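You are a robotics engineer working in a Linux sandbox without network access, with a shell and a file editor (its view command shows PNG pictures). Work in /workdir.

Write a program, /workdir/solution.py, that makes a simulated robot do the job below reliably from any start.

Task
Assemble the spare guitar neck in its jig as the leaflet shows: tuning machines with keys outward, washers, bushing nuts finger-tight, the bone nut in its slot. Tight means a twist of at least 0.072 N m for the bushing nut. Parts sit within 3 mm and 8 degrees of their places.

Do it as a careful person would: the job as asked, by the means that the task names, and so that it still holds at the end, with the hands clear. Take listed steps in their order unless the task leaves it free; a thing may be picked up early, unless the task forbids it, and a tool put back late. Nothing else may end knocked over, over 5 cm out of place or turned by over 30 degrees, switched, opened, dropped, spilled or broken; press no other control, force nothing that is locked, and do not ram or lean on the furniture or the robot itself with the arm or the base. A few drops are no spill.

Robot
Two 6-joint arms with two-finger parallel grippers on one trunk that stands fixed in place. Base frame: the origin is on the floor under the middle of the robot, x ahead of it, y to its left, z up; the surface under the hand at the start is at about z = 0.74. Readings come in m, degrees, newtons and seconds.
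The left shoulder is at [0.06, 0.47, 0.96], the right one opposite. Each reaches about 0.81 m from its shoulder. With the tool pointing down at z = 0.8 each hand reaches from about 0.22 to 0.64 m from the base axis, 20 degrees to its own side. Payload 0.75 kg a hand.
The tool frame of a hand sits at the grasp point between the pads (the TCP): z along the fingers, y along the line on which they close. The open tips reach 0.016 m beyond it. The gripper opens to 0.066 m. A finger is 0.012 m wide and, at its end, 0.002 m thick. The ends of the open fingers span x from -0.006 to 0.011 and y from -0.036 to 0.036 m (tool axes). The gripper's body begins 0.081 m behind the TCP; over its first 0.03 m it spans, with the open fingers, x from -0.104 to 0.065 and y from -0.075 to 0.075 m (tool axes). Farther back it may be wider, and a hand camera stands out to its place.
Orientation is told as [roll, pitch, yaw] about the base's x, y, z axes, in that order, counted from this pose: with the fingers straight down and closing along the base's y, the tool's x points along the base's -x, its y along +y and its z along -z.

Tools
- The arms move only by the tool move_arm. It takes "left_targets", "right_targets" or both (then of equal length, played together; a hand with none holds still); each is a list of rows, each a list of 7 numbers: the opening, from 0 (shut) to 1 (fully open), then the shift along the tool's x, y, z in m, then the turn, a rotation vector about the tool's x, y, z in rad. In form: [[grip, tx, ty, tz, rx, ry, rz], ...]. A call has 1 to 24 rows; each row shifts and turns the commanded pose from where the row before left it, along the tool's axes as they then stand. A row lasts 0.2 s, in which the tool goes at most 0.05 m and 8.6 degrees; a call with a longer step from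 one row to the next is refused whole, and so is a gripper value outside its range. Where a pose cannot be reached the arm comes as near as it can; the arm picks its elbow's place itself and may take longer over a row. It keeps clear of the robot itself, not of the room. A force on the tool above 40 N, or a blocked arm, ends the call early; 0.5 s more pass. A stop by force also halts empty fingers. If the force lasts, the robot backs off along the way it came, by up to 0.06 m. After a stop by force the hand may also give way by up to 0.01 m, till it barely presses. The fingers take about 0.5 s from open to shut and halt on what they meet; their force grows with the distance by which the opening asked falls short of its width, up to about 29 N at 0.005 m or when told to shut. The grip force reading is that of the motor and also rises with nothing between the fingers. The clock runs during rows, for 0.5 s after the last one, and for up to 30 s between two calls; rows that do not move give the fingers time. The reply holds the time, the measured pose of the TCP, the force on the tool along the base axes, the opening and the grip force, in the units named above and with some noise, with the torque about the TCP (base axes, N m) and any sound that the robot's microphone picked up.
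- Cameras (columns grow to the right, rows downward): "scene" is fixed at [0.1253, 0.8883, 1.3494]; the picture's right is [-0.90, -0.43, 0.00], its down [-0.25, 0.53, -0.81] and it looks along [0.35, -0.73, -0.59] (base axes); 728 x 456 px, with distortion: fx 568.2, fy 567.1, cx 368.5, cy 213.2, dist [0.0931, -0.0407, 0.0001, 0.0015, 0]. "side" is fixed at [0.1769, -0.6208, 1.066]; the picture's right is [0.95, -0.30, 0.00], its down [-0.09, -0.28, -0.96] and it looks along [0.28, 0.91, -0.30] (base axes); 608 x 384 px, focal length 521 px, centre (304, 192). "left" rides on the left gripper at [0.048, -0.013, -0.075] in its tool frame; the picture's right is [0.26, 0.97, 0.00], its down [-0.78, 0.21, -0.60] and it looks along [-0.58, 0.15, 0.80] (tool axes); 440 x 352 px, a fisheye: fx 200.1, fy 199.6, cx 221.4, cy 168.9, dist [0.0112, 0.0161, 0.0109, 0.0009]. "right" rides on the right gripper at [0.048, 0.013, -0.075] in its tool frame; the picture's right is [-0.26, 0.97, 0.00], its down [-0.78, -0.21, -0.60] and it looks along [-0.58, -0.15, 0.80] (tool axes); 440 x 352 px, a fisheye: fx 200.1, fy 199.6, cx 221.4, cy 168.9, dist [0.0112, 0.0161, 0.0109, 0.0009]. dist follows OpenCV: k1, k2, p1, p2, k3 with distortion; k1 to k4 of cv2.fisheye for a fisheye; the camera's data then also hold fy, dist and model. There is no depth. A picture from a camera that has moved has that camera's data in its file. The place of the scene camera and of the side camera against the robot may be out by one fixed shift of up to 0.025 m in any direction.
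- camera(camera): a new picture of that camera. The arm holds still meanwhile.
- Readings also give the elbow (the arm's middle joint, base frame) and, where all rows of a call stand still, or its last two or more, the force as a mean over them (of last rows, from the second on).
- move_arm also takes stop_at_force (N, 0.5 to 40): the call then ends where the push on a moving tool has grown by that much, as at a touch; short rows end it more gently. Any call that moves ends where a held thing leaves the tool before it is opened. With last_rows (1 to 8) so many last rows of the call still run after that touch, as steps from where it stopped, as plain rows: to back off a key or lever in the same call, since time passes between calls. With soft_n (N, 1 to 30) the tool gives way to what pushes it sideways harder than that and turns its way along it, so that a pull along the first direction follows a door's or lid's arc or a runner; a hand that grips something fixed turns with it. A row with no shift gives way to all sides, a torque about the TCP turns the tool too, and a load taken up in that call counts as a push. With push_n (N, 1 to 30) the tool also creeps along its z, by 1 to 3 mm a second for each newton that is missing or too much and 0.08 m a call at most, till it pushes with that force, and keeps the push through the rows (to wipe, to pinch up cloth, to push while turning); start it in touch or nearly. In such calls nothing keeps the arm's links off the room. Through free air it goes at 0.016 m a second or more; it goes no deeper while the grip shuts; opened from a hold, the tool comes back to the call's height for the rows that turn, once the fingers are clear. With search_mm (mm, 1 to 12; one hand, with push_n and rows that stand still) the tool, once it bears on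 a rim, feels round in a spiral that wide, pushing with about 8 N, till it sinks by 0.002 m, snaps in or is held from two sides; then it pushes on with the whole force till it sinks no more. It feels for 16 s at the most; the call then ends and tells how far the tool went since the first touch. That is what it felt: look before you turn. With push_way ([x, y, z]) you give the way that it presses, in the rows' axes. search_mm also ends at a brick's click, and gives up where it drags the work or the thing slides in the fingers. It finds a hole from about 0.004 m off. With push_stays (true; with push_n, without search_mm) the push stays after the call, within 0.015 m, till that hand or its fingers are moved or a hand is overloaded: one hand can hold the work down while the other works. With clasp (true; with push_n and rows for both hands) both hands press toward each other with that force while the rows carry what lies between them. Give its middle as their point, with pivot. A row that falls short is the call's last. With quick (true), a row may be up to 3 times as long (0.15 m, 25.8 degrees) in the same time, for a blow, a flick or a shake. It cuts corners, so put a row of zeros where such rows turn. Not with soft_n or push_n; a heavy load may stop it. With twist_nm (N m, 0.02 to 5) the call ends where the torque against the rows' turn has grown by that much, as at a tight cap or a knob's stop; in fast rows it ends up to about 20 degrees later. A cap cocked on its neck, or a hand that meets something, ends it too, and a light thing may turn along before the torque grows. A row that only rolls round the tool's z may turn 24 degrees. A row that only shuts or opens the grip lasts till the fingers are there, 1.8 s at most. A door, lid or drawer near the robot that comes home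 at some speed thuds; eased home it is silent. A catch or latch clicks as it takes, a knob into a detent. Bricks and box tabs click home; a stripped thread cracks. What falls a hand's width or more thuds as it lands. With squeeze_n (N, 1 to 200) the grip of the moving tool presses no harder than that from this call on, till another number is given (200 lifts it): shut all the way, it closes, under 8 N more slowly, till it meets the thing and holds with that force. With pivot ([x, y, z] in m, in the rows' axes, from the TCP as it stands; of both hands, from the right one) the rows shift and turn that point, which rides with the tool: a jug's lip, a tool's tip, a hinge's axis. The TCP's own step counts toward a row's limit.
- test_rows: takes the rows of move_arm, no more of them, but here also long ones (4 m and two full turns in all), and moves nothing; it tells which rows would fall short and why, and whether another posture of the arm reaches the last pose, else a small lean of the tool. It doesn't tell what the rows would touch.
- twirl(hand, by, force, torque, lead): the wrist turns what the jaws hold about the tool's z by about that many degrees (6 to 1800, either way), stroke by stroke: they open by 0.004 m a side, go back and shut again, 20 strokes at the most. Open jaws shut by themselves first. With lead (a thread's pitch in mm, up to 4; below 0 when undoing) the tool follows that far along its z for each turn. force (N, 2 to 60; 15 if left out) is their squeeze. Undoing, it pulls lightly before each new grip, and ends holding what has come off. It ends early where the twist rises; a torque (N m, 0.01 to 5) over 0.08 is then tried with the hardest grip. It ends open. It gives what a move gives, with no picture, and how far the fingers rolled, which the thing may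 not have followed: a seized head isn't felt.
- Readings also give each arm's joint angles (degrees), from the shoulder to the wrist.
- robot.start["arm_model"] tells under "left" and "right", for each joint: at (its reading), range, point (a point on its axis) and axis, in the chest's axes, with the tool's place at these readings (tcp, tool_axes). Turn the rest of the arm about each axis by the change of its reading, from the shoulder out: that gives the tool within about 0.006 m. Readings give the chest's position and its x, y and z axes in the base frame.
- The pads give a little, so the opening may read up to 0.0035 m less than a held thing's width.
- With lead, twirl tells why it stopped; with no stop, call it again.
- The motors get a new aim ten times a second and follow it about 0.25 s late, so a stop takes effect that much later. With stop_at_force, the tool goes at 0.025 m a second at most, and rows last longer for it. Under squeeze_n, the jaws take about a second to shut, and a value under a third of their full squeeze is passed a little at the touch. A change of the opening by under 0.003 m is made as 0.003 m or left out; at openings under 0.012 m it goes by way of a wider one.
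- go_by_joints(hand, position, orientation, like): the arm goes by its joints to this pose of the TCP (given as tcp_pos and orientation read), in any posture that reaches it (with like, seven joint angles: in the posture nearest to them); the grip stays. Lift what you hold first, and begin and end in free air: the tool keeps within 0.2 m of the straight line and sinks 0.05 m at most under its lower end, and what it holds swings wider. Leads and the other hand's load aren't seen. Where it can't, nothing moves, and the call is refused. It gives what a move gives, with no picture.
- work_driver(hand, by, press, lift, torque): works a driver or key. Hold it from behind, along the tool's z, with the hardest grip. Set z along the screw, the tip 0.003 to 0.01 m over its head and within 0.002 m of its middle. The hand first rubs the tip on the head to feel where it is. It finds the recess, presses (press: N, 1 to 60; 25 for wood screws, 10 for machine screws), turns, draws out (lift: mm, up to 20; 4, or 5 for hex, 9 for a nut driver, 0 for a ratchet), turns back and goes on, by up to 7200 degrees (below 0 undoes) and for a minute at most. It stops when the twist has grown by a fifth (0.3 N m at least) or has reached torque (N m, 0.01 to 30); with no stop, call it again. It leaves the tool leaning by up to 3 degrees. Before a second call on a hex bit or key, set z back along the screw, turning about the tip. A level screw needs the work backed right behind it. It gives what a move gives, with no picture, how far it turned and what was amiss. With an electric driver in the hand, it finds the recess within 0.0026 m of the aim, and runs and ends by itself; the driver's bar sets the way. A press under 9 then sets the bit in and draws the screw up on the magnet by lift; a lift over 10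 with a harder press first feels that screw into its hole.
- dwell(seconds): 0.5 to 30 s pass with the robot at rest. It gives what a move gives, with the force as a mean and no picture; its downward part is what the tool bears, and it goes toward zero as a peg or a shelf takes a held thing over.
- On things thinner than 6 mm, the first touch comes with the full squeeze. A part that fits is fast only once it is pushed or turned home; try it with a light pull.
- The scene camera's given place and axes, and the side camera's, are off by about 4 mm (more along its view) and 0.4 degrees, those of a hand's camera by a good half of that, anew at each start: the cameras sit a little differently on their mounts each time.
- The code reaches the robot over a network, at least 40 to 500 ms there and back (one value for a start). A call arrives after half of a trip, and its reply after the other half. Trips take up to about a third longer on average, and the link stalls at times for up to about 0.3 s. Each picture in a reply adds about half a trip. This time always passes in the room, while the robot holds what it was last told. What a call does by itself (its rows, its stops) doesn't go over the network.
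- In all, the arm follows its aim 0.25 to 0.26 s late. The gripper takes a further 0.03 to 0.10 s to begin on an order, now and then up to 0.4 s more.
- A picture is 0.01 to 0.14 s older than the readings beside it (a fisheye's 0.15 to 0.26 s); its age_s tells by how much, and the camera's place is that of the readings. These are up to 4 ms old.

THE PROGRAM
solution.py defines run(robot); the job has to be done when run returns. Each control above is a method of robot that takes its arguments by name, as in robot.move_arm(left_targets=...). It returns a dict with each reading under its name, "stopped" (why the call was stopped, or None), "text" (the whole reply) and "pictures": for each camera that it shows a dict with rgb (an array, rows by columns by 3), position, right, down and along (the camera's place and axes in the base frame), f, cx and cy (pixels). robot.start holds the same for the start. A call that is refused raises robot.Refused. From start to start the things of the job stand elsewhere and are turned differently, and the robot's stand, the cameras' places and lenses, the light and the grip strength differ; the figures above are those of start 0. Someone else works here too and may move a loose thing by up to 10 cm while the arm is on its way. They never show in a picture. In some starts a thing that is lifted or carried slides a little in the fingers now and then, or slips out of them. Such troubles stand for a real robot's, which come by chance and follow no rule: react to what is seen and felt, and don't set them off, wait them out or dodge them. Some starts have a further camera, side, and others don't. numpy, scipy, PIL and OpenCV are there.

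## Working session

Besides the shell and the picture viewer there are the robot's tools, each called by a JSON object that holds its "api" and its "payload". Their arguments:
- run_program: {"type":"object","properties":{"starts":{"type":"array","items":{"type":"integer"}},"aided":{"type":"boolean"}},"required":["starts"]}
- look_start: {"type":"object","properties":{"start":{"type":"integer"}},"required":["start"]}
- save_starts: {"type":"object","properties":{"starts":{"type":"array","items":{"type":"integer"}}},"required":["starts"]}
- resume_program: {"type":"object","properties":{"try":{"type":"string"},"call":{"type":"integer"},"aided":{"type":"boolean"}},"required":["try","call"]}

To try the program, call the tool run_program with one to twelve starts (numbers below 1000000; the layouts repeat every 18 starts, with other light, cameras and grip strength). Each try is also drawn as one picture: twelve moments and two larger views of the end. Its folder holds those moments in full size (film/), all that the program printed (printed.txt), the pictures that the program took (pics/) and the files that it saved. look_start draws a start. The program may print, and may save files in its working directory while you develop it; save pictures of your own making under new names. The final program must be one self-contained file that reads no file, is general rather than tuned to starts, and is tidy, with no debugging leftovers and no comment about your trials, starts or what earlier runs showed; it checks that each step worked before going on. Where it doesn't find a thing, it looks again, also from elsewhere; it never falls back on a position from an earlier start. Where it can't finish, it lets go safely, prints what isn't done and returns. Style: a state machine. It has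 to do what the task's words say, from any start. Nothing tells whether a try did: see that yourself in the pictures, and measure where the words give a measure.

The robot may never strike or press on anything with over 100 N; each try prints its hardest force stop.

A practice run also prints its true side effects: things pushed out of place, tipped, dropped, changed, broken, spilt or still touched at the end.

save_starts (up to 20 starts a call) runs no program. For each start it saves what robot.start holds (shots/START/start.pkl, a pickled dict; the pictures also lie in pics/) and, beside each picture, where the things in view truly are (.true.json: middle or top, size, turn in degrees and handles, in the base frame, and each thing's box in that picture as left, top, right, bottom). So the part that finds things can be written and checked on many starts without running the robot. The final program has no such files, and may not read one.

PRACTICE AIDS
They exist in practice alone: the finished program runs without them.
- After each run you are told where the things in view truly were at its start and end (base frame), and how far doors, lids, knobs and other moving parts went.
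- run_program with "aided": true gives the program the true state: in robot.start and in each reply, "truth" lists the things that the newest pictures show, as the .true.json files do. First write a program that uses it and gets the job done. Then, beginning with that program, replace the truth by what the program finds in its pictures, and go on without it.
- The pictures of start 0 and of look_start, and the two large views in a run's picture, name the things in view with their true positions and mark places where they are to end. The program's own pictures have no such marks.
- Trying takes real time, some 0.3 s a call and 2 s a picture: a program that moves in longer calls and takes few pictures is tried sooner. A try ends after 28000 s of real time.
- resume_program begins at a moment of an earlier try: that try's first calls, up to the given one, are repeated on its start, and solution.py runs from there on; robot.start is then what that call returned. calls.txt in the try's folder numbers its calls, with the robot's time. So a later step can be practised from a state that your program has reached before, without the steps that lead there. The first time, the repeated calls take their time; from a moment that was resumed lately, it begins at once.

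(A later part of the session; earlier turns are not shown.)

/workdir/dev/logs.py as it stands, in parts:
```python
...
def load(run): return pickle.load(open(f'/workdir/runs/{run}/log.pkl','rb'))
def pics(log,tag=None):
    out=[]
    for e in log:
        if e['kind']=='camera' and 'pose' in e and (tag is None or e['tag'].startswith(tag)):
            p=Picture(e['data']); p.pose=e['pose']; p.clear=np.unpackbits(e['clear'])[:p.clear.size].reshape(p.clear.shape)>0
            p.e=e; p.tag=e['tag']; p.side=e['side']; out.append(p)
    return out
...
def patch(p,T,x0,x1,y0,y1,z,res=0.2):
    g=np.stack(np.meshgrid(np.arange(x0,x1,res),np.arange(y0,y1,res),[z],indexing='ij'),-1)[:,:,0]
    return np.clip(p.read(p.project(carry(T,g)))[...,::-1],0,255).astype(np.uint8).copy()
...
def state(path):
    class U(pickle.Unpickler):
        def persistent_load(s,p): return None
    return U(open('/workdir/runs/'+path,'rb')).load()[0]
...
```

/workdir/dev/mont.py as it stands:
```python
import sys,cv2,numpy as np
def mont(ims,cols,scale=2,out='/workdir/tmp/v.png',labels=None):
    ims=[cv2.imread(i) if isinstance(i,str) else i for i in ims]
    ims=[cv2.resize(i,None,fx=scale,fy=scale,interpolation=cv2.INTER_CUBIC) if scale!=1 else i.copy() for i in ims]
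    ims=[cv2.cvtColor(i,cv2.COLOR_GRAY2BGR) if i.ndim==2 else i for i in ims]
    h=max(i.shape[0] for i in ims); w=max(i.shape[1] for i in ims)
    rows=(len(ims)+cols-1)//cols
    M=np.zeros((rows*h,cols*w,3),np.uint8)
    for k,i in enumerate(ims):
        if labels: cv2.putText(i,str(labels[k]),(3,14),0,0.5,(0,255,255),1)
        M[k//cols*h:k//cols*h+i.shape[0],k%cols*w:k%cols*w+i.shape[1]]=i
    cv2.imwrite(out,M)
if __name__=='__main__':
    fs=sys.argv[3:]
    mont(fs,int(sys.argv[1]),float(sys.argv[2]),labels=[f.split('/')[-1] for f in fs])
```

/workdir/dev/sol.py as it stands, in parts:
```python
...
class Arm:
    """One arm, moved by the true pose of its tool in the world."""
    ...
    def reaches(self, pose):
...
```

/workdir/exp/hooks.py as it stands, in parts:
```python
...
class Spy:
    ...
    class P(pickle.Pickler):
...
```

{"api": "run_program", "payload": {"starts": [0,23], "aided": true}}

```text
start 0: the program ran to its end; ended at 447 s after 213 calls; force stops 0; side effects: none; picture: runs/018_start0/film.png
truly, at the start (base frame, m): guitar neck middle [0.633, 0.215, 0.775], turned -90.0 degrees; tuning machine middle [0.39, 0.483, 0.76], turned 97.0 degrees; washer middle [0.383, 0.117, 0.749], turned -96.0 degrees; tuning machine middle [0.358, 0.346, 0.76], turned -98.0 degrees; washer middle [0.375, 0.076, 0.749], turned -71.0 degrees; tuning machine middle [0.436, 0.217, 0.76], turned 27.0 degrees; washer middle [0.403, 0.043, 0.757], turned -90.0 degrees; tuning machine middle [0.403, 0.398, 0.76], turned -80.0 degrees; washer middle [0.403, 0.007, 0.757], turned -90.0 degrees; tuning machine middle [0.433, 0.559, 0.76], turned -110.0 degrees; washer middle [0.363, -0.029, 0.749], turned -91.0 degrees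; tuning machine middle [0.347, 0.27, 0.76], turned -62.0 degrees; washer middle [0.403, -0.065, 0.757], turned -90.0 degrees; bone nut middle [0.383, -0.103, 0.76], turned -90.0 degrees; bushing nut middle [0.364, 0.44, 0.746], turned 124.0 degrees; bushing nut middle [0.604, 0.255, 0.746], turned -33.0 degrees
truly, at the end (base frame, m): guitar neck middle [0.633, 0.215, 0.775], turned -90.0 degrees; tuning machine middle [0.48, -0.065, 0.78], turned 90.0 degrees; washer middle [0.383, 0.117, 0.749], turned -96.0 degrees; tuning machine middle [0.554, -0.065, 0.78], turned -90.0 degrees; washer middle [0.375, 0.076, 0.749], turned -71.0 degrees; tuning machine middle [0.554, 0.015, 0.78], turned -90.0 degrees; washer middle [0.403, 0.043, 0.757], turned -90.0 degrees; tuning machine middle [0.48, 0.015, 0.78], turned 90.0 degrees; washer middle [0.403, 0.007, 0.757], turned -90.0 degrees; tuning machine middle [0.48, -0.025, 0.78], turned 89.0 degrees; washer middle [0.363, -0.029, 0.749], turned -91.0 degrees; tuning machine middle [0.554, -0.025, 0.781], turned -90.0 degrees; washer middle [0.403, -0.065, 0.757], turned -90.0 degrees; bone nut middle [0.383, -0.103, 0.76], turned -90.0 degrees; bushing nut middle [0.364, 0.44, 0.746], turned 124.0 degrees; bushing nut middle [0.604, 0.255, 0.746], turned -33.0 degrees
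45] 0.0 1.26
   seat [0.42 0.45 1.31] 0.5 -0.0
== checkpoint (23.0, 40.0) call 48 t=96
via (23.0, 0.0) left 3.6 [-182.64  288.58] 176 [-68.  50.] 75.0
   sight [-1.14  0.43  0.44] 0.6 1.05
   sight [ 0.63 -0.09 -0.31] -0.4 1.04
   picked [ 0.03 -0.41  0.07] 18.9
   sight [0.46 0.03 0.22] 0.0 0.93
   sight [-0.41 -0.28 -0.97] 0.0 0.96
direct (23.0, 0.0) right 4.0 [-66.01  48.14] 148
   sight [ 2.21 -0.89 -0.32] -0.8 0.56
   sight [ 1.16 -0.69  0.1 ] -0.5 0.56
   picked [ 0.04 -0.99 -1.07] 18.9
   sight [ 0.42 -0.06 -1.11] -0.0 0.48
   sight [ 0.43 -0.34  0.31] -0.0 0.73
   seat [3.18 0.52 2.64] 1.0 0.1
   sight [ 1.09 -0.29 -0.16] 0.0 0.56
   seat [1.38 0.15 0.15] 0.4 -0.1
== checkpoint (23.0, 0.0) call 92 t=181
via (23.0, -40.0) left 3.3 [-173.16  373.23] 180 [-68.  50.] 75.0
   sight [-1.99  0.45 -0.15] 1.2 0.77
   sight [ 0.56  0.06 -0.49] 0.4 0.85
   picked [ 0.83 -0.36 -0.27] 18.9
   sight [-0.5   0.31 -0.74] -0.0 0.91
   sight [0.16 1.13 0.88] 0.0 1.1
direct (23.0, -40.0) right 4.6 [-68.41  49.88] 160
   sight [ 0.2  -1.24  0.4 ] 0.1 0.67
   sight [ 0.41 -0.68 -0.5 ] 0.1 0.51
   picked [-0.77 -0.21 -0.66] 18.9
   sight [-0.52 -0.11  0.52] -0.0 0.66
   sight [ 0.29 -0.23  0.1 ] -0.0 0.52
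   seat [-0.71  0.32  0.19] 0.1 0.1
== checkpoint (23.0, -40.0) call 129 t=257
direct (-23.0, 40.0) left 4.7 [-128.08  420.78] 164
   sight [-0.62  0.79 -0.25] 1.2 1.2
   sight [ 0.05 -0.1  -0.69] -0.6 0.99
   picked [ 0.44 -0.36  0.09] 18.9
   sight [-0.27  0.   -0.29] -0.0 0.79
   sight [-0.03  0.29  0.78] 0.0 1.03
   seat [-0.62 -0.18  0.33] 0.2 0.1
== checkpoint (-23.0, 40.0) call 149 t=301
direct (-23.0, 0.0) left 1.6 [-97.44 589.11] 148
   sight [-1.25  0.87 -0.48] -0.2 0.96
   sight [-0.27  0.02 -0.51] 0.1 0.9
   picked [-0.18 -0.84  0.14] 18.9
   sight [ 0.7  -0.54  0.4 ] 0.0 0.84
   sight [-1.14  0.01  1.  ] -0.0 1.06
   seat [-0.02  0.56  0.64] 0.3 0.1
== checkpoint (-23.0, 0.0) call 170 t=356
via (-23.0, -40.0) left 4.2 [-113.01  509.98] 180 [-68. 100.] -105.0
   sight [0.45 0.4  0.04] -1.1 1.16
   sight [ 0.07 -0.01 -0.62] -0.8 1.08
   picked [1.   0.38 0.48] 18.9
   sight [-0.85  0.22 -0.45] -0.0 1.03
   sight [ 0.33  0.26 -0.32] -0.0 1.02
direct (-23.0, -40.0) right 3.8 [-66.23  99.22] 152
   sight [-0.91  1.37 -0.28] 0.2 1.16
   sight [ 0.15 -0.05 -0.72] -0.4 0.86
   picked [ 0.36 -0.39 -0.15] 18.9
   sight [-0.51 -0.33 -1.31] 0.0 0.92
   sight [-0.32 -0.18  1.11] -0.0 1.13
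   seat [-0.52 -0.35 -0.98] 0.3 -0.2
== checkpoint (-23.0, -40.0) call 211 t=445

start 23: the program ran to its end; ended at 348 s after 198 calls; force stops 0; side effects: nk tuner3 is still touched; picture: runs/018_start23/film.png
truly, at the start (base frame, m): guitar neck middle [0.533, 0.115, 0.775], turned -90.0 degrees; tuning machine middle [0.33, 0.478, 0.76], turned -96.0 degrees; washer middle [0.284, 0.026, 0.749], turned -83.0 degrees; tuning machine middle [0.256, 0.248, 0.76], turned 80.0 degrees; washer middle [0.279, -0.012, 0.749], turned -98.0 degrees; tuning machine middle [0.352, 0.238, 0.76], turned 43.0 degrees; washer middle [0.316, -0.043, 0.749], turned -92.0 degrees; tuning machine middle [0.244, 0.38, 0.76], turned 63.0 degrees; washer middle [0.282, -0.087, 0.749], turned -103.0 degrees; tuning machine middle [0.239, 0.116, 0.76], turned -135.0 degrees; washer middle [0.286, -0.124, 0.749], turned -84.0 degrees; tuning machine middle [0.323, 0.099, 0.76], turned -112.0 degrees; washer middle [0.273, -0.162, 0.749], turned -88.0 degrees; bone nut middle [0.283, -0.203, 0.76], turned -90.0 degrees; bushing nut middle [0.469, 0.01, 0.746], turned 115.0 degrees; bushing nut middle [0.269, -0.229, 0.754], turned -174.0 degrees
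truly, at the end (base frame, m): guitar neck middle [0.533, 0.115, 0.775], turned -90.0 degrees; tuning machine middle [0.33, 0.478, 0.76], turned -96.0 degrees; washer middle [0.284, 0.026, 0.749], turned -83.0 degrees; tuning machine middle [0.455, -0.165, 0.78], turned -90.0 degrees; washer middle [0.279, -0.012, 0.749], turned -98.0 degrees; tuning machine middle [0.352, 0.238, 0.76], turned 43.0 degrees; washer middle [0.316, -0.043, 0.749], turned -92.0 degrees; tuning machine middle [0.38, -0.085, 0.797], turned 90.0 degrees; washer middle [0.282, -0.087, 0.749], turned -103.0 degrees; tuning machine middle [0.454, -0.085, 0.78], turned -90.0 degrees; washer middle [0.286, -0.124, 0.749], turned -84.0 degrees; tuning machine middle [0.454, -0.125, 0.78], turned -90.0 degrees; washer middle [0.273, -0.162, 0.749], turned -88.0 degrees; bone nut middle [0.283, -0.203, 0.76], turned -90.0 degrees; bushing nut middle [0.469, 0.01, 0.746], turned 115.0 degrees; bushing nut middle [0.269, -0.229, 0.754], turned -174.0 degrees
t [-0.74  0.15 -0.33] 0.7 0.96
   sight [-0.13  0.21  0.06] 0.8 0.89
   picked [-0.19  0.03  1.21] 19.099999999999998
   sight [ 0.28 -0.83 -0.49] 0.0 0.66
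   sight [ 0.3   0.5  -0.35] 0.0 0.94
   seat [ 0.42  0.15 -0.2 ] 0.1 0.1
== checkpoint (23.0, 40.0) call 52 t=85
via (23.0, 0.0) left 4.6 [-107.27  229.57] 160 [-68.  50.] 105.00000000000001
   sight [-1.94  0.53 -0.05] 2.2 1.0
   sight [0.07 0.2  0.36] -0.1 0.94
   picked [-0.87 -0.41  0.08] 19.099999999999998
   sight [ 1.32  0.14 -1.16] 0.0 0.96
   sight [0.69 0.79 0.38] 0.0 0.97
direct (23.0, 0.0) right 4.3 [-66.58  49.31] 152
   sight [-0.48 -0.08  0.26] -0.3 0.99
   sight [ 0.68 -0.35 -0.58] 0.1 1.04
   picked [0.59 0.2  0.01] 19.099999999999998
   sight [ 0.2  -0.19 -0.08] -0.0 1.1
   sight [ 0.92 -0.15  0.24] 0.0 1.08
   seat [0.64 0.23 0.01] 0.1 -0.0
== checkpoint (23.0, 0.0) call 92 t=156
via (23.0, -40.0) left 4.6 [-147.12  370.78] 160 [-68.  50.] 105.00000000000001
   sight [0.06 0.53 0.12] 0.5 0.88
   sight [ 0.27 -0.34 -0.35] -0.6 0.84
   picked [-0.52 -0.87  0.22] 19.099999999999998
   sight [ 0.77  0.16 -0.97] -0.0 1.06
   sight [-0.54  0.65  0.26] -0.0 1.07
direct (23.0, -40.0) right 4.6 [-67.6   51.38] 160
   sight [-0.68  0.52 -0.18] -0.3 1.06
   sight [-0.3  -0.64 -0.43] -0.2 1.02
   picked [ 0.78 -0.11 -0.7 ] 19.099999999999998
   sight [ 0.36 -0.03  0.29] -0.0 1.21
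   sight [ 0.73 -0.16  0.08] -0.0 1.14
   seat [ 0.08 -0.39  0.7 ] 0.4 0.0
== checkpoint (23.0, -40.0) call 131 t=230
via (-23.0, 40.0) left 4.9 [-160.45  498.8 ] 168 [-68.  50.] -90.00000000000001
   sight [-0.86  0.84 -0.04] 2.4 1.23
   sight [ 0.59  0.16 -0.27] -1.1 1.15
   picked [-0.46 -0.88 -0.03] 19.099999999999998
   sight [-0.54  0.01 -0.18] 0.0 1.01
   sight [ 0.3   0.71 -0.1 ] -0.0 1.03
direct (-23.0, 40.0) right 4.9 [-67.84  47.25] 180
   sight [0.67 0.66 0.94] -1.1 0.59
   sight [-0.32 -0.96  1.39] -1.4 0.52
   picked [ 0.69 -0.47 -0.02] 19.099999999999998
   sight [ 0.09 -0.6   0.99] 0.0 0.49
   sight [-0.43 -0.13  1.94] 0.0 0.86
   seat [-2.6  -0.94  4.36] 0.5 -0.1
   sight [-0.3  -0.18  0.84] -0.0 1.0
   seat [-2.92 -5.51  7.31] 1.3 -0.1
   sight [-0.36 -0.01 -0.79] 0.0 1.03
   seat [-2.32 -4.78  5.64] 1.1 -0.2
   sight [-0.15 -0.33 -0.91] 0.0 1.11
   seat [-1.91 -0.41  2.18] 0.5 -0.2
   sight [-0.3   0.35 -0.63] -0.0 1.03
   seat [-1.27 -0.62  1.68] 0.4 -0.3
CRASH Trouble('a tuning machine does not go into its pocket') [('run', 1284), ('experiment', 1381), ('fit_machine', 1236), ('seat_machine', 1224)]
```

```bash
cd /workdir
cat > tmp/t.py <<'E'
import sys,time; sys.path.insert(0,'dev')
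from logs import *
b=state('018_start23/state_131.pkl'); P=pics(load('018_start23'),'survey'); N=b.neck.pose; print(N)
ims=[]
def draw(im,x0,y0,res,z):
    for pr in b.neck.prisms:
        if abs(pr.top-z)<1: cv2.polylines(im,[np.rint(16*((pr.outline-[x0,y0])/res)[:,::-1]).astype(np.int32)],True,(0,0,255),1,cv2.LINE_AA,4)
    return im
p=P[2]; print(p.eye)
ims.append(draw(patch(p,N,-45,45,-100,140,12.8,.2),-45,-100,.2,12.8))
p=P[7]; print(p.eye)
ims.append(draw(patch(p,N,-45,45,-20,220,23.5,.2),-45,-20,.2,23.5))
p=P[6]; print(p.eye)
ims.append(draw(patch(p,N,-45,45,350,590,23.5,.2),-45,350,.2,23.5))
mont(ims,1,1)
E
python3 tmp/t.py
```

```text
[[  1.     0.     0.   116.09]
 [ -0.     1.     0.    -0.17]
 [ -0.    -0.     1.    22.  ]
 [  0.     0.     0.     1.  ]]
[ -7.91 -90.16 197.56]
[-19.18 170.31 199.59]
[ -9.66 479.86 199.46]
```

View /workdir/tmp/v.png

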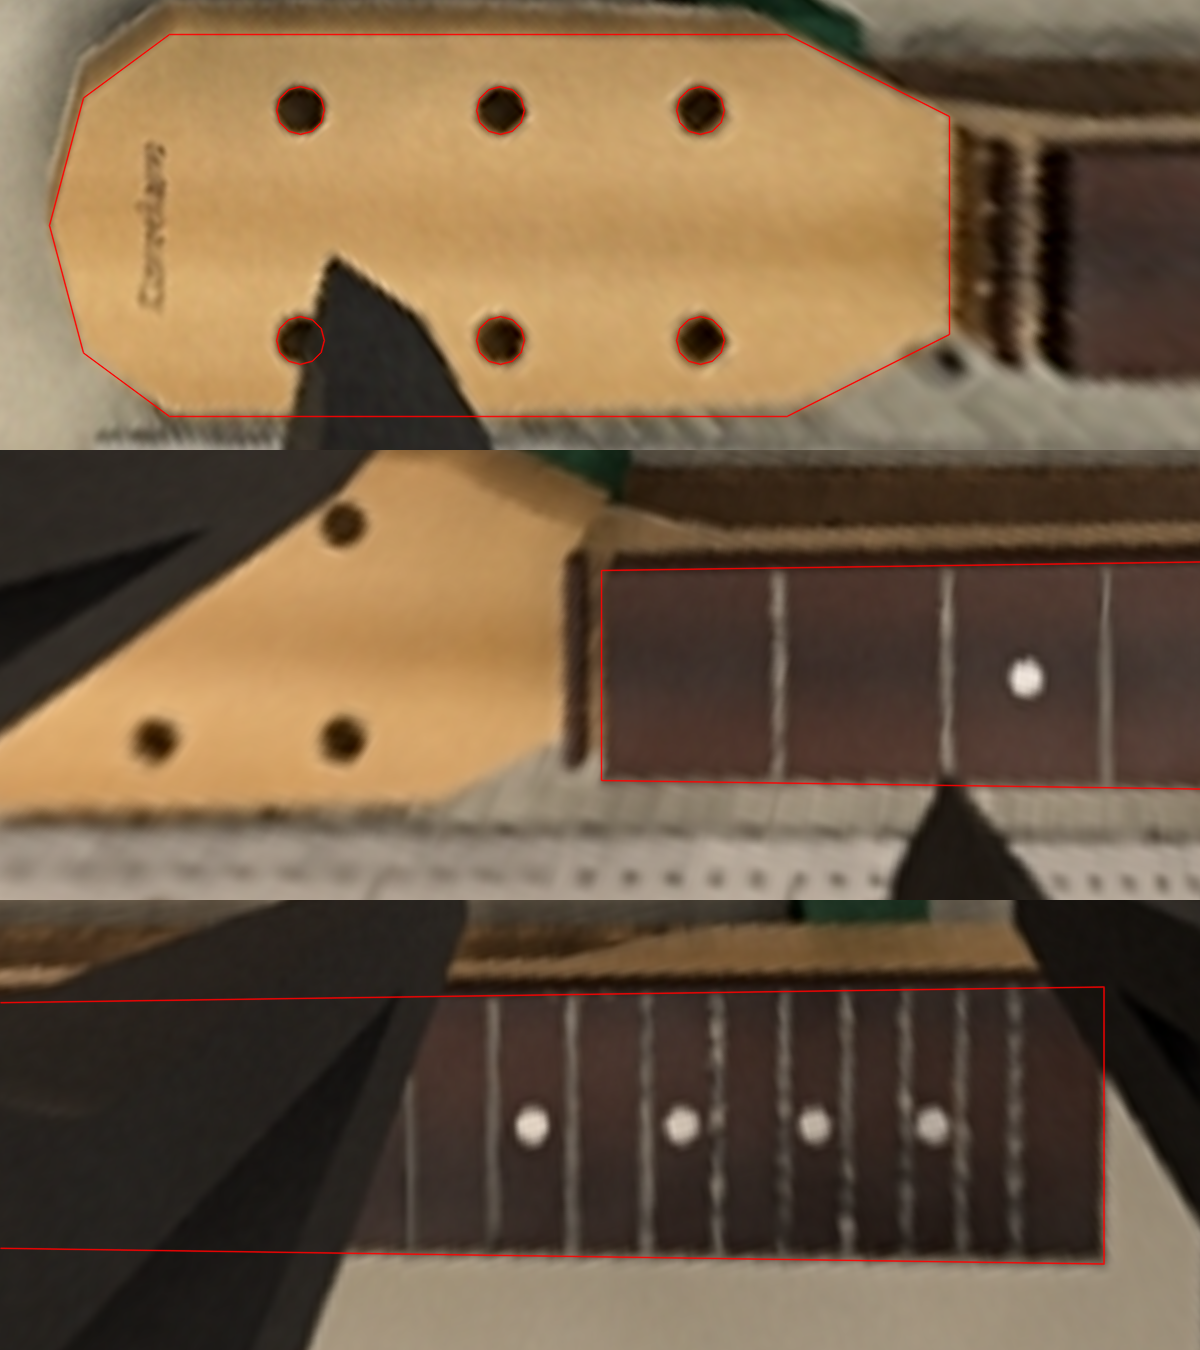

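```bash
cd /workdir; ls; wc -l src/*.py exp/*.py dev/*.py; cat build.py
```

```text
build.py
dev
exp
pics
runs
shots
solution.py
src
start0
tmp
   195 src/a_geometry.py
   245 src/b_kit.py
   284 src/c_hand.py
   225 src/d_arm.py
   111 src/e_parts.py
    78 src/f_shop.py
   106 src/g_skills.py
    17 exp/common.py
    37 exp/e1.py
    14 exp/e1b.py
    19 exp/e2.py
    64 exp/hooks.py
    46 exp/m1.py
    28 exp/m2.py
    12 exp/m3.py
    15 exp/t1.py
    41 dev/ba.py
    33 dev/base0.py
    72 dev/base1.py
    46 dev/cam0.py
    38 dev/kfit.py
    34 dev/kin0.py
    40 dev/logs.py
    15 dev/mont.py
    17 dev/plot.py
  1244 dev/sol.py
   147 dev/trk0.py
  3223 total
import sys,glob
parts=[open(f).read() for f in sorted(glob.glob('/workdir/src/*.py'))]
out='/workdir/solution.py'
args=sys.argv[1:]
open('/workdir/dev/sol.py','w').write(''.join(parts))
if args!=['lib']:
    if args and args!=['final']: parts+=['\n\n'+open('/workdir/exp/hooks.py').read()]+['\n\n'+open(a).read() for a in args if a!='dev']
    open(out,'w').write(''.join(parts)); compile(''.join(parts),out,'exec')
```

```bash
cd /workdir; cat src/a_geometry.py src/b_kit.py
```

```text
"""Assemble the spare guitar neck in its jig.

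Lengths are in millimetres and poses are 4 x 4 matrices. The world frame is the jig's: its origin lies on the
table under the middle of the pocket plate, y points to the heel's cradle and z up.
"""
import functools
import itertools

import cv2
import numpy as np
from scipy.spatial.transform import Rotation

X, Y, Z = np.eye(3)


class Trouble(Exception):
    """A step did not work out; it may be tried again."""


# ---------------------------------------------------------------- poses

def shift(x=0.0, y=0.0, z=0.0):
    pose = np.eye(4)
    pose[:3, 3] = x, y, z
    return pose


def turn(axis, degrees):
    pose = np.eye(4)
    pose[:3, :3] = cv2.Rodrigues(np.radians(degrees) * np.asarray(axis, float))[0]
    return pose


def inverse(pose):
    result = np.eye(4)
    result[:3, :3] = pose[:3, :3].T
    result[:3, 3] = -pose[:3, 3] @ pose[:3, :3]
    return result


def carry(pose, points):
    return np.asarray(points, float) @ pose[:3, :3].T + pose[:3, 3]


def nudge(pose, step):
    """Shift a pose and turn it about its own origin; the six numbers are along the outer axes."""
    result = pose.copy()
    result[:3, :3] = cv2.Rodrigues(np.asarray(step[3:], float))[0] @ pose[:3, :3]
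    result[:3, 3] += step[:3]
    return result


def step_between(start, end):
    """The step with which nudge takes start to end."""
    return np.r_[end[:3, 3] - start[:3, 3], Rotation.from_matrix(end[:3, :3] @ start[:3, :3].T).as_rotvec()]


def heading(pose):
    return np.degrees(np.arctan2(pose[1, 0], pose[0, 0]))


def tilt_of(pose):
    return np.degrees(np.arccos(np.clip(pose[2, 2], -1, 1)))


def wrap(degrees, period=360.0):
    return (degrees + period / 2) % period - period / 2


def upright(x, y, z, yaw=0.0):
    return shift(x, y, z) @ turn(Z, yaw)


def pointing(yaw, lean):
    """A tool that points down and, by lean degrees, toward yaw. The fingers close across that way."""
    return turn(Z, yaw) @ turn(Y, 180 - lean)


def norm(vectors):
    return np.linalg.norm(vectors, axis=-1)


# ---------------------------------------------------------------- pictures

def sample(image, pixels, interpolation):
    flat = np.asarray(pixels, np.float32).reshape(-1, 2)
    padded = np.resize(flat, (-(-len(flat) // 512), 512, 2))
    values = cv2.remap(image, padded, None, interpolation, borderMode=cv2.BORDER_REPLICATE)
    return values.reshape(-1, 3)[:len(flat)].reshape(np.shape(pixels)[:-1] + (3,))


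class Picture:
    """One picture with its lens and the pose of its camera."""

    def __init__(self, data):
        self.image = np.asarray(data['rgb'], np.float32)
        self.focal = np.array([data['f'], data.get('fy', data['f'])])
        self.centre = np.array([data['cx'], data['cy']]) - 0.5
        self.fisheye = data.get('model') == 'fisheye'
        self.distortion = data.get('dist', [0.0] * 5)
        self.pose = shift(*1000 * np.array(data['position']))
        self.pose[:3, :3] = Rotation.from_matrix(np.array([data['right'], data['down'], data['along']]).T).as_matrix()
        rows, columns = np.indices(self.image.shape[:2])
        self.clear = np.hypot(columns - self.centre[0], rows - self.centre[1]) < (
            1.11 * self.focal[0] if self.fisheye else np.inf)
        self.gain = self._gain()

    @property
    def eye(self):
        return self.pose[:3, 3]

    def _gain(self):
        """Logarithm of the exposure and colour cast, read off the pale table."""
        pixels = self.image[::3, ::3].reshape(-1, 3)
        logs = np.log(pixels + 8)
        warmth, light = logs[:, 0] - logs[:, 2], logs.mean(1)
        pale = (light > np.percentile(light, 60)) & (warmth > -0.1) & (warmth < 0.42) & (pixels.max(1) < 250)
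        if pale.sum() < 100:
            return np.zeros(3)
        pale &= (warmth >= np.percentile(warmth[pale], 30)) & (light >= np.percentile(light[pale], 30))
        return np.median(logs[pale], 0) - COLOURS['table']

    def _bend(self, angle):
        k, square = self.distortion, angle * angle
        return 1 + square * (k[0] + square * (k[1] + square * (k[2] + square * k[3])))

    def project(self, points, pose=None):
        pose = self.pose if pose is None else pose
        local = (np.asarray(points, float) - pose[:3, 3]) @ pose[:3, :3]
        if self.fisheye:
            radius = norm(local[..., :2]) + 1e-9
            angle = np.arctan2(radius, local[..., 2])
            return local[..., :2] * (angle * self._bend(angle) / radius)[..., None] * self.focal + self.centre
        flat = np.clip(local[..., :2] / np.maximum(local[..., 2:], 1e-6), -1, 1)
        square = (flat * flat).sum(-1, keepdims=True)
        return flat * (1 + square * (self.distortion[0] + square * self.distortion[1])) * self.focal + self.centre

    def rays(self, pixels):
        """Directions of sight through pixels of a hand's camera."""
        flat = (np.asarray(pixels, float) - self.centre) / self.focal
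        radius = norm(flat) + 1e-9
        angle = radius
        for _ in range(5):
            angle = radius / self._bend(np.minimum(angle, 1.5))
        local = np.concatenate([flat * (np.sin(angle) / radius)[..., None], np.cos(angle)[..., None]], -1)
        return local @ self.pose[:3, :3].T

    def on_level(self, pixels, height):
        rays = self.rays(pixels)
        return self.eye + rays * ((height - self.eye[2]) / rays[..., 2:])

    def read(self, pixels):
        """Colours at pixels, in an array of their shape."""
        return np.maximum(sample(self.image, pixels, cv2.INTER_CUBIC), 0)

    def _tensor(self):
        logs = cv2.GaussianBlur(np.log(self.image + 30), (0, 0), 0.6)
        logs = cv2.resize(logs, None, fx=2, fy=2, interpolation=cv2.INTER_CUBIC)
        right, down = (cv2.Sobel(logs, -1, *order, scale=0.25) for order in ((1, 0), (0, 1)))
        return np.stack([(right * right).mean(2), (right * down).mean(2), (down * down).mean(2)], -1)

    def edges(self, pixels):
        """Products of the slopes of brightness at pixels: right by right, right by down and down by down."""
        return sample(self._tensor, 2 * pixels + 0.5, cv2.INTER_LINEAR)

    def balance(self, colours):
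        """Logarithms of colours, freed from exposure and cast."""
        return np.log(colours + 8) - self.gain

    def shows(self, pixels, border=3):
        height, width = self.clear.shape
        columns, rows = np.rint(pixels[..., 0]).astype(int), np.rint(pixels[..., 1]).astype(int)
        inside = (columns >= border) & (columns < width - border) & (rows >= border) & (rows < height - border)
        return inside & self.clear[np.clip(rows, 0, height - 1), np.clip(columns, 0, width - 1)]

    def gradient(self, points, normals, pose=None):
        """How far the image of each point goes along its normal for a step of one mm along x, y and z."""
        pixels = self.project(points, pose)
        return np.stack([((self.project(points + 0.01 * axis, pose) - pixels) * normals).sum(-1) * 100
                         for axis in (X, Y, Z)], -1)


def colour_distance(logs, expected):
    """Squared distance of balanced colours, which forgives shade more than hue."""
    difference = logs - expected
    shade = difference.mean(-1)
    return ((difference - shade[..., None]) ** 2).sum(-1) / 0.16 ** 2 + (shade / 0.55) ** 2


def summit(values, index):
    """Where, between the samples, the peak near index lies in each row of values."""
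    rows = np.arange(len(index))
    before, peak, after = values[rows, index - 1], values[rows, index], values[rows, index + 1]
    return index + np.clip(0.5 * (before - after) / np.minimum(before - 2 * peak + after, -1e-6), -1, 1)


# ---------------------------------------------------------------- the kit's shapes

COLOURS = {name: np.log(np.array(rgb) + 8.0) for name, rgb in dict(
    table=(215, 205, 180), jig=(135, 90, 60), board=(180, 120, 65), plate=(58, 84, 138), maple=(238, 192, 118),
    rosewood=(78, 52, 46), felt=(36, 92, 52), hole=(60, 52, 48), plank=(125, 85, 45)).items()}

POSTS = [(x, y) for x in (23.0, -23.0) for y in (40.0, 0.0, -40.0)]
PLATE_TOP, POCKET_FLOOR, POCKET_HALF = 22.0, 19.0, 10.3
BOARD_TOP, PEG_SHOULDER = 7.7, 16.0
REST_TOP = 22.0
HEAD_THICKNESS = 12.8
NECK_SEATED = shift(z=29.4)


def rectangle(x0, x1, y0, y1):
    return np.array([[x0, y0], [x1, y0], [x1, y1], [x0, y1]], float)


def circle(radius, count=12):
    angles = np.arange(count) * 2 * np.pi / count
    return radius * np.c_[np.cos(angles), np.sin(angles)]


class Prism:
    """An upright convex prism; a pit is one that is cut into the top of its host."""

    def __init__(self, outline, bottom, top, material=None, edges='', host=None):
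        self.outline, self.bottom, self.top = np.asarray(outline, float), bottom, top
        self.material, self.host = material, host
        sides = np.roll(self.outline, -1, 0) - self.outline
        walls = np.c_[sides[:, 1], -sides[:, 0], np.zeros(len(sides))] / norm(sides)[:, None]
        self.normals = np.r_[[Z, -Z], walls]
        self.levels = np.r_[top, -bottom, (walls[:, :2] * self.outline).sum(1)]
        self.upper, self.lower = (np.c_[self.outline, np.full(len(sides), level)] for level in (top, bottom))
        pairs = {'t': (self.upper, np.roll(self.upper, -1, 0)), 'b': (self.lower, np.roll(self.lower, -1, 0)),
                 'v': (self.lower, self.upper)}
        self.edges = [edge for kind in edges for edge in zip(*pairs[kind])]

    def crossing(self, eye, rays):
        """Distance and face at which each ray enters, and the same where it leaves."""
        slope = rays @ self.normals.T
        distance = (self.levels - self.normals @ eye) / np.where(np.abs(slope) < 1e-12, 1e-12, slope)
        entries, exits = np.where(slope < 0, distance, -np.inf), np.where(slope >= 0, distance, np.inf)
        return entries.max(1), entries.argmax(1), exits.min(1), exits.argmin(1)


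class Body:
    """A rigid thing made of prisms, with points strewn along the edges by which it is tracked.

    Its details count only as obstacles.
    """

    def __init__(self, prisms, details=()):
        self.prisms, self.pose = prisms, np.eye(4)
        self.solids = [prism for prism in prisms if prism.host is None] + list(details)
        points, ways = [np.zeros((0, 3))], [np.zeros((0, 3))]
        for start, end in (edge for prism in prisms for edge in prism.edges):
            count = int(np.ceil(norm(end - start)))
            points.append(start + (end - start) * (np.arange(count)[:, None] + 0.5) / count)
            ways.append(np.tile((end - start) / count, (count, 1)))
        self.points, self.ways = np.concatenate(points), np.concatenate(ways)


def make_jig():
    plate = Prism(rectangle(-40, 40, -62, 62), 10, PLATE_TOP, 'plate', 'tbv')
    pocket = rectangle(-POCKET_HALF, POCKET_HALF, -POCKET_HALF, POCKET_HALF)
    return Body([Prism(rectangle(-42, 42, -79.8, 582.2), 0, 10, 'jig', 'tbv'), plate,
                 Prism(rectangle(-40, 40, 511, 560.5), 10, 29.4, 'felt', 'tbv'),
                 Prism(rectangle(-40, -32.7, 511, 560.5), 29.4, 42.6, 'jig', 'tbv'),
                 Prism(rectangle(32.7, 40, 511, 560.5), 29.4, 42.6, 'jig', 'tbv')]
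                + [Prism(pocket + post, POCKET_FLOOR, PLATE_TOP, 'plate', 'tb', plate) for post in POSTS])


def make_board():
    """The parts board with its brass pins, its stepped pegs and the bone nut's pedestal."""
    rows = np.arange(-75, 106, 36)
    return Body([Prism(rectangle(-40, 40, -145, 145), 0, BOARD_TOP, 'board', 'tbv')],
                [Prism(circle(radius, 8) + (x, y), BOARD_TOP, top) for y in rows
                 for x, radius, top in ((-20, 2.7, 16), (20, 6, PEG_SHOULDER), (20, 3.8, 21))]
                + [Prism(circle(10.5, 8) + (0, -113), BOARD_TOP, 15)])


def make_neck():
    """The neck's origin lies under the headstock, in the middle of its six holes."""
    half = [(25.5, -83.4), (38.2, -66.2), (38.2, 57.3), (21.8, 89.8)]
    head = Prism([(0, -90.2)] + half + [(-x, y) for x, y in half[::-1]], 0, HEAD_THICKNESS, 'maple', 'tb')
    fretboard = [(21, 100.2), (27.7, 570.7), (-27.7, 570.7), (-21, 100.2)]
    return Body([head, Prism(fretboard, 19, 23.5, 'rosewood', 't'), Prism(fretboard, 6, 19, 'maple')]
                + [Prism(circle(4.78) + post, 0, HEAD_THICKNESS, 'hole', 't', head) for post in POSTS])


def make_rest():
    return Body([Prism(rectangle(-33, 33, 60, 87), 0, REST_TOP, 'felt'),
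                 Prism(rectangle(-33, 33, 510, 540), 0, REST_TOP, 'felt'),
                 Prism(rectangle(-21, 21, 85, 515), 0, 6, 'plank')])


def clearance(points, room, bodies):
    """How much more room than they need the points have from the bodies, up to 10 mm."""
    least = 10.0
    for body in bodies:
        local = carry(inverse(body.pose), points)
        low, high = local.min(0) - 16, local.max(0) + 16
        for prism in body.solids:
            if (prism.upper.max(0) > low).all() and (prism.lower.min(0) < high).all():
                least = min(least, ((local @ prism.normals.T - prism.levels).max(1) - room).min())
    return least


def trace(bodies, eye, rays):
    """Number of the face that each ray meets (0 for the table), its colour and its distance."""
    distance = np.where(rays[:, 2] < -1e-3, eye[2] / np.maximum(-rays[:, 2], 1e-3), np.inf)
    face, colour = np.zeros(len(rays), int), np.tile(COLOURS['table'], (len(rays), 1))
    numbers = {}
    for body in bodies:
        local_eye, local_rays = carry(inverse(body.pose), eye), rays @ body.pose[:3, :3]
        for prism in body.prisms:
            numbers[prism] = number = 32 * (len(numbers) + 1)
            if prism.host is None:
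                near, entry, far, _ = prism.crossing(local_eye, local_rays)
                met = (near < far) & (near > 0) & (near < distance)
                distance[met], face[met] = near[met], number + entry[met]
                colour[met] = COLOURS[prism.material] - 0.45 * (entry[met, None] > 0)
            else:
                over = np.flatnonzero(face == numbers[prism.host])
                near, entry, far, way_out = prism.crossing(local_eye, local_rays[over])
                met = (near < far) & (entry == 0)
                face[over[met]] = number + way_out[met] * (prism.material != 'hole')
                colour[over[met]] = COLOURS[prism.material] - 0.2 - 0.6 * (way_out[met, None] > 1)
    return face, colour, distance


def visible_edges(picture, bodies, spacing=5.0, room=3.0):
    """Points on the bodies' edges that the picture should show well, with the colours on either side."""
    points = np.concatenate([carry(body.pose, body.points) for body in bodies])
    ways = np.concatenate([body.ways @ body.pose[:3, :3].T for body in bodies])
    owner = np.concatenate([np.full(len(body.points), index) for index, body in enumerate(bodies)])
    pixels = picture.project(points)
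    along = picture.project(points + ways) - pixels
    length = norm(along) + 1e-9
    chosen = np.diff(np.floor(np.cumsum(np.minimum(length, spacing)) / spacing), prepend=-1) > 0
    chosen &= picture.shows(pixels, 5)
    points, owner, pixels = points[chosen], owner[chosen], pixels[chosen]
    normals = along[chosen, ::-1] / length[chosen, None] * [-1, 1]
    across = np.array([-room, -room / 2, -0.15, 0.15, room / 2, room])
    rays = picture.rays(pixels[:, None] + across[:, None] * normals[:, None]).reshape(-1, 3)
    face, colour, distance = trace(bodies, picture.eye, rays)
    face, colour, distance = face.reshape(-1, 6), colour.reshape(-1, 6, 3), distance.reshape(-1, 6)
    good = (face[:, :3] == face[:, 2:3]).all(1) & (face[:, 3:] == face[:, 3:4]).all(1) & (face[:, 2] != face[:, 3])
    good &= np.abs(colour[:, 1] - colour[:, 4]).max(1) > 0.1
    good &= np.abs(distance[:, 2:4].min(1) - norm(points - picture.eye)) < 5
    return points[good], owner[good], pixels[good], normals[good], colour[good, 1], colour[good, 4]


def match_edges(picture, pixels, normals, before, after, reach):
    """How far along its normal each edge is found, and how much that is to be trusted."""
    across = np.arange(-reach - 3, reach + 3.01, 0.5)
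    line = pixels[:, None] + across[:, None] * normals[:, None]
    sideways = 1.5 * (normals[:, ::-1] * [1, -1])[:, None]
    profile = (picture.read(line - sideways) + picture.read(line) + picture.read(line + sideways)) / 3
    logs = picture.balance(profile)

    def mean(values, offsets):
        return sum(values[:, 6 + offset:len(across) - 6 + offset] for offset in offsets) / len(offsets)

    first, second = mean(logs, (-5, -4, -3)), mean(logs, (3, 4, 5))
    likeness = np.exp(-0.25 * (colour_distance(first, before[:, None]) + colour_distance(second, after[:, None])))
    change = (after - before)[:, None]
    likeness *= np.clip(((second - first) * change).sum(2) / (change ** 2).sum(2) / 0.6, 0, 1)
    way = np.exp(after) - np.exp(before)
    slope = ((mean(profile, (1, 2)) - mean(profile, (-2, -1))) * (way / norm(way)[:, None])[:, None]).sum(2)
    inner, places = slope[:, 1:-1], across[7:-7]
    peaks = (inner > slope[:, :-2]) & (inner >= slope[:, 2:]) & (inner > 4)
    score = peaks * likeness[:, 1:-1] * np.sqrt(np.maximum(inner, 0)) * np.exp(-0.5 * (places / (0.8 * reach)) ** 2)
    best, rows = score.argmax(1) + 1, np.arange(len(pixels))
    trust = np.minimum(1, 2 * likeness[rows, best]) * np.clip(slope[rows, best] / 25, 0.1, 1)
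    trust *= (score.max(1) > 0) & (likeness[rows, best] > 0.12)
    return across[6] + 0.5 * summit(slope, best), trust


def align(picture, bodies, covariance):
    """Move the camera and the bodies, whose steps have this covariance, till their edges lie on the picture's.

    Returns the steps, the information that the picture gave on them and the share of each body's edges that fit.
    """
    starts = [picture.pose] + [body.pose for body in bodies]
    prior = np.linalg.inv(covariance + 1e-12 * np.eye(len(covariance)))
    steps, reach, rounds = np.zeros(len(prior)), None, 0
    while rounds < 2:
        points, owner, pixels, normals, before, after = visible_edges(picture, bodies)
        if len(points) < 12:
            return steps, 0 * prior, [(0, 0)] * len(bodies)
        slope = picture.gradient(points, normals)
        jacobian = np.hstack([-slope, -np.cross(points - picture.eye, slope)]
                             + [np.c_[slope, np.cross(points - body.pose[:3, 3], slope)] * (owner == index)[:, None]
                                for index, body in enumerate(bodies)])
        spread = np.percentile(np.sqrt(((jacobian @ covariance) * jacobian).sum(1)), 90)
        reach = np.clip(round(3 * spread), 3, 30) if reach is None else max(round(0.6 * reach), 3)
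        rounds += reach == 3
        found, trust = match_edges(picture, pixels, normals, before, after, reach)
        change = np.zeros(len(prior))
        for scale in np.geomspace(reach, max(0.5, reach / 6), 8):
            weights = trust / (1 + ((found - jacobian @ change) / scale) ** 2) ** 2 / scale ** 2
            information = jacobian.T @ (jacobian * weights[:, None])
            change = np.linalg.solve(information + prior, jacobian.T @ (weights * found) - prior @ steps)
        steps = steps + change
        for index, thing in enumerate([picture] + bodies):
            thing.pose = nudge(starts[index], steps[6 * index:6 * index + 6])
    fits = (trust > 0) & (np.abs(found - jacobian @ change) < 0.8)
    return steps, information, [(fits[owner == index].sum(), (owner == index).sum()) for index in range(len(bodies))]


def search_body(picture, body, yaws, area, cell=4.0):
    """Slide and turn the colours of the body's top faces over the picture: score and pose of the best place."""
    grid = np.stack(np.meshgrid(np.arange(area[0], area[1], cell), np.arange(area[2], area[3], cell), [0.0],
                                indexing='ij'), -1)[:, :, 0]
    solids = sorted((prism for prism in body.prisms if prism.host is None and prism.edges), key=lambda p: p.top)
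    layers = []
    for height, material in [(-body.pose[2, 3], 'table')] + [(prism.top, prism.material) for prism in solids]:
        pixels = picture.project(grid + (body.pose[2, 3] + height) * Z)
        likeness = np.exp(-0.25 * colour_distance(picture.balance(picture.read(pixels)), COLOURS[material]))
        layers.append(np.where(picture.shows(pixels), likeness, 0.3).astype(np.float32))
    corners = np.concatenate([prism.upper for prism in solids])
    middle = (corners.min(0) + corners.max(0)) / 2 * [1, 1, 0]
    best = (-1.0, None)
    for yaw in yaws:
        pose = turn(Z, yaw) @ shift(*-middle)
        half = np.ceil(np.abs(carry(pose, corners)[:, :2]).max(0) / cell).astype(int) + 4
        labels = np.zeros(2 * half + 1, np.uint8)
        for index, prism in enumerate(solids):
            outline = np.rint(16 * (carry(pose, prism.upper)[:, :2] / cell + half)[:, ::-1]).astype(np.int32)
            cv2.fillConvexPoly(labels, outline, index + 1, shift=4)
        masks = [(labels == 0) & (cv2.dilate(labels, np.ones((7, 7))) > 0)]
        masks += [labels == index + 1 for index in range(len(solids))]
        shares = np.sqrt([mask.sum() for mask in masks])
        score = 1.0
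        for layer, mask, share in zip(layers, masks, shares):
            mean = cv2.filter2D(layer, -1, mask.astype(np.float32) / max(share ** 2, 1), borderType=cv2.BORDER_CONSTANT)
            score = score * (mean + 0.02) ** (share / shares.sum())
        if score.max() > best[0]:
            place = grid[np.unravel_index(score.argmax(), score.shape)]
            best = (float(score.max()), shift(place[0], place[1], body.pose[2, 3]) @ pose)
    return best
```

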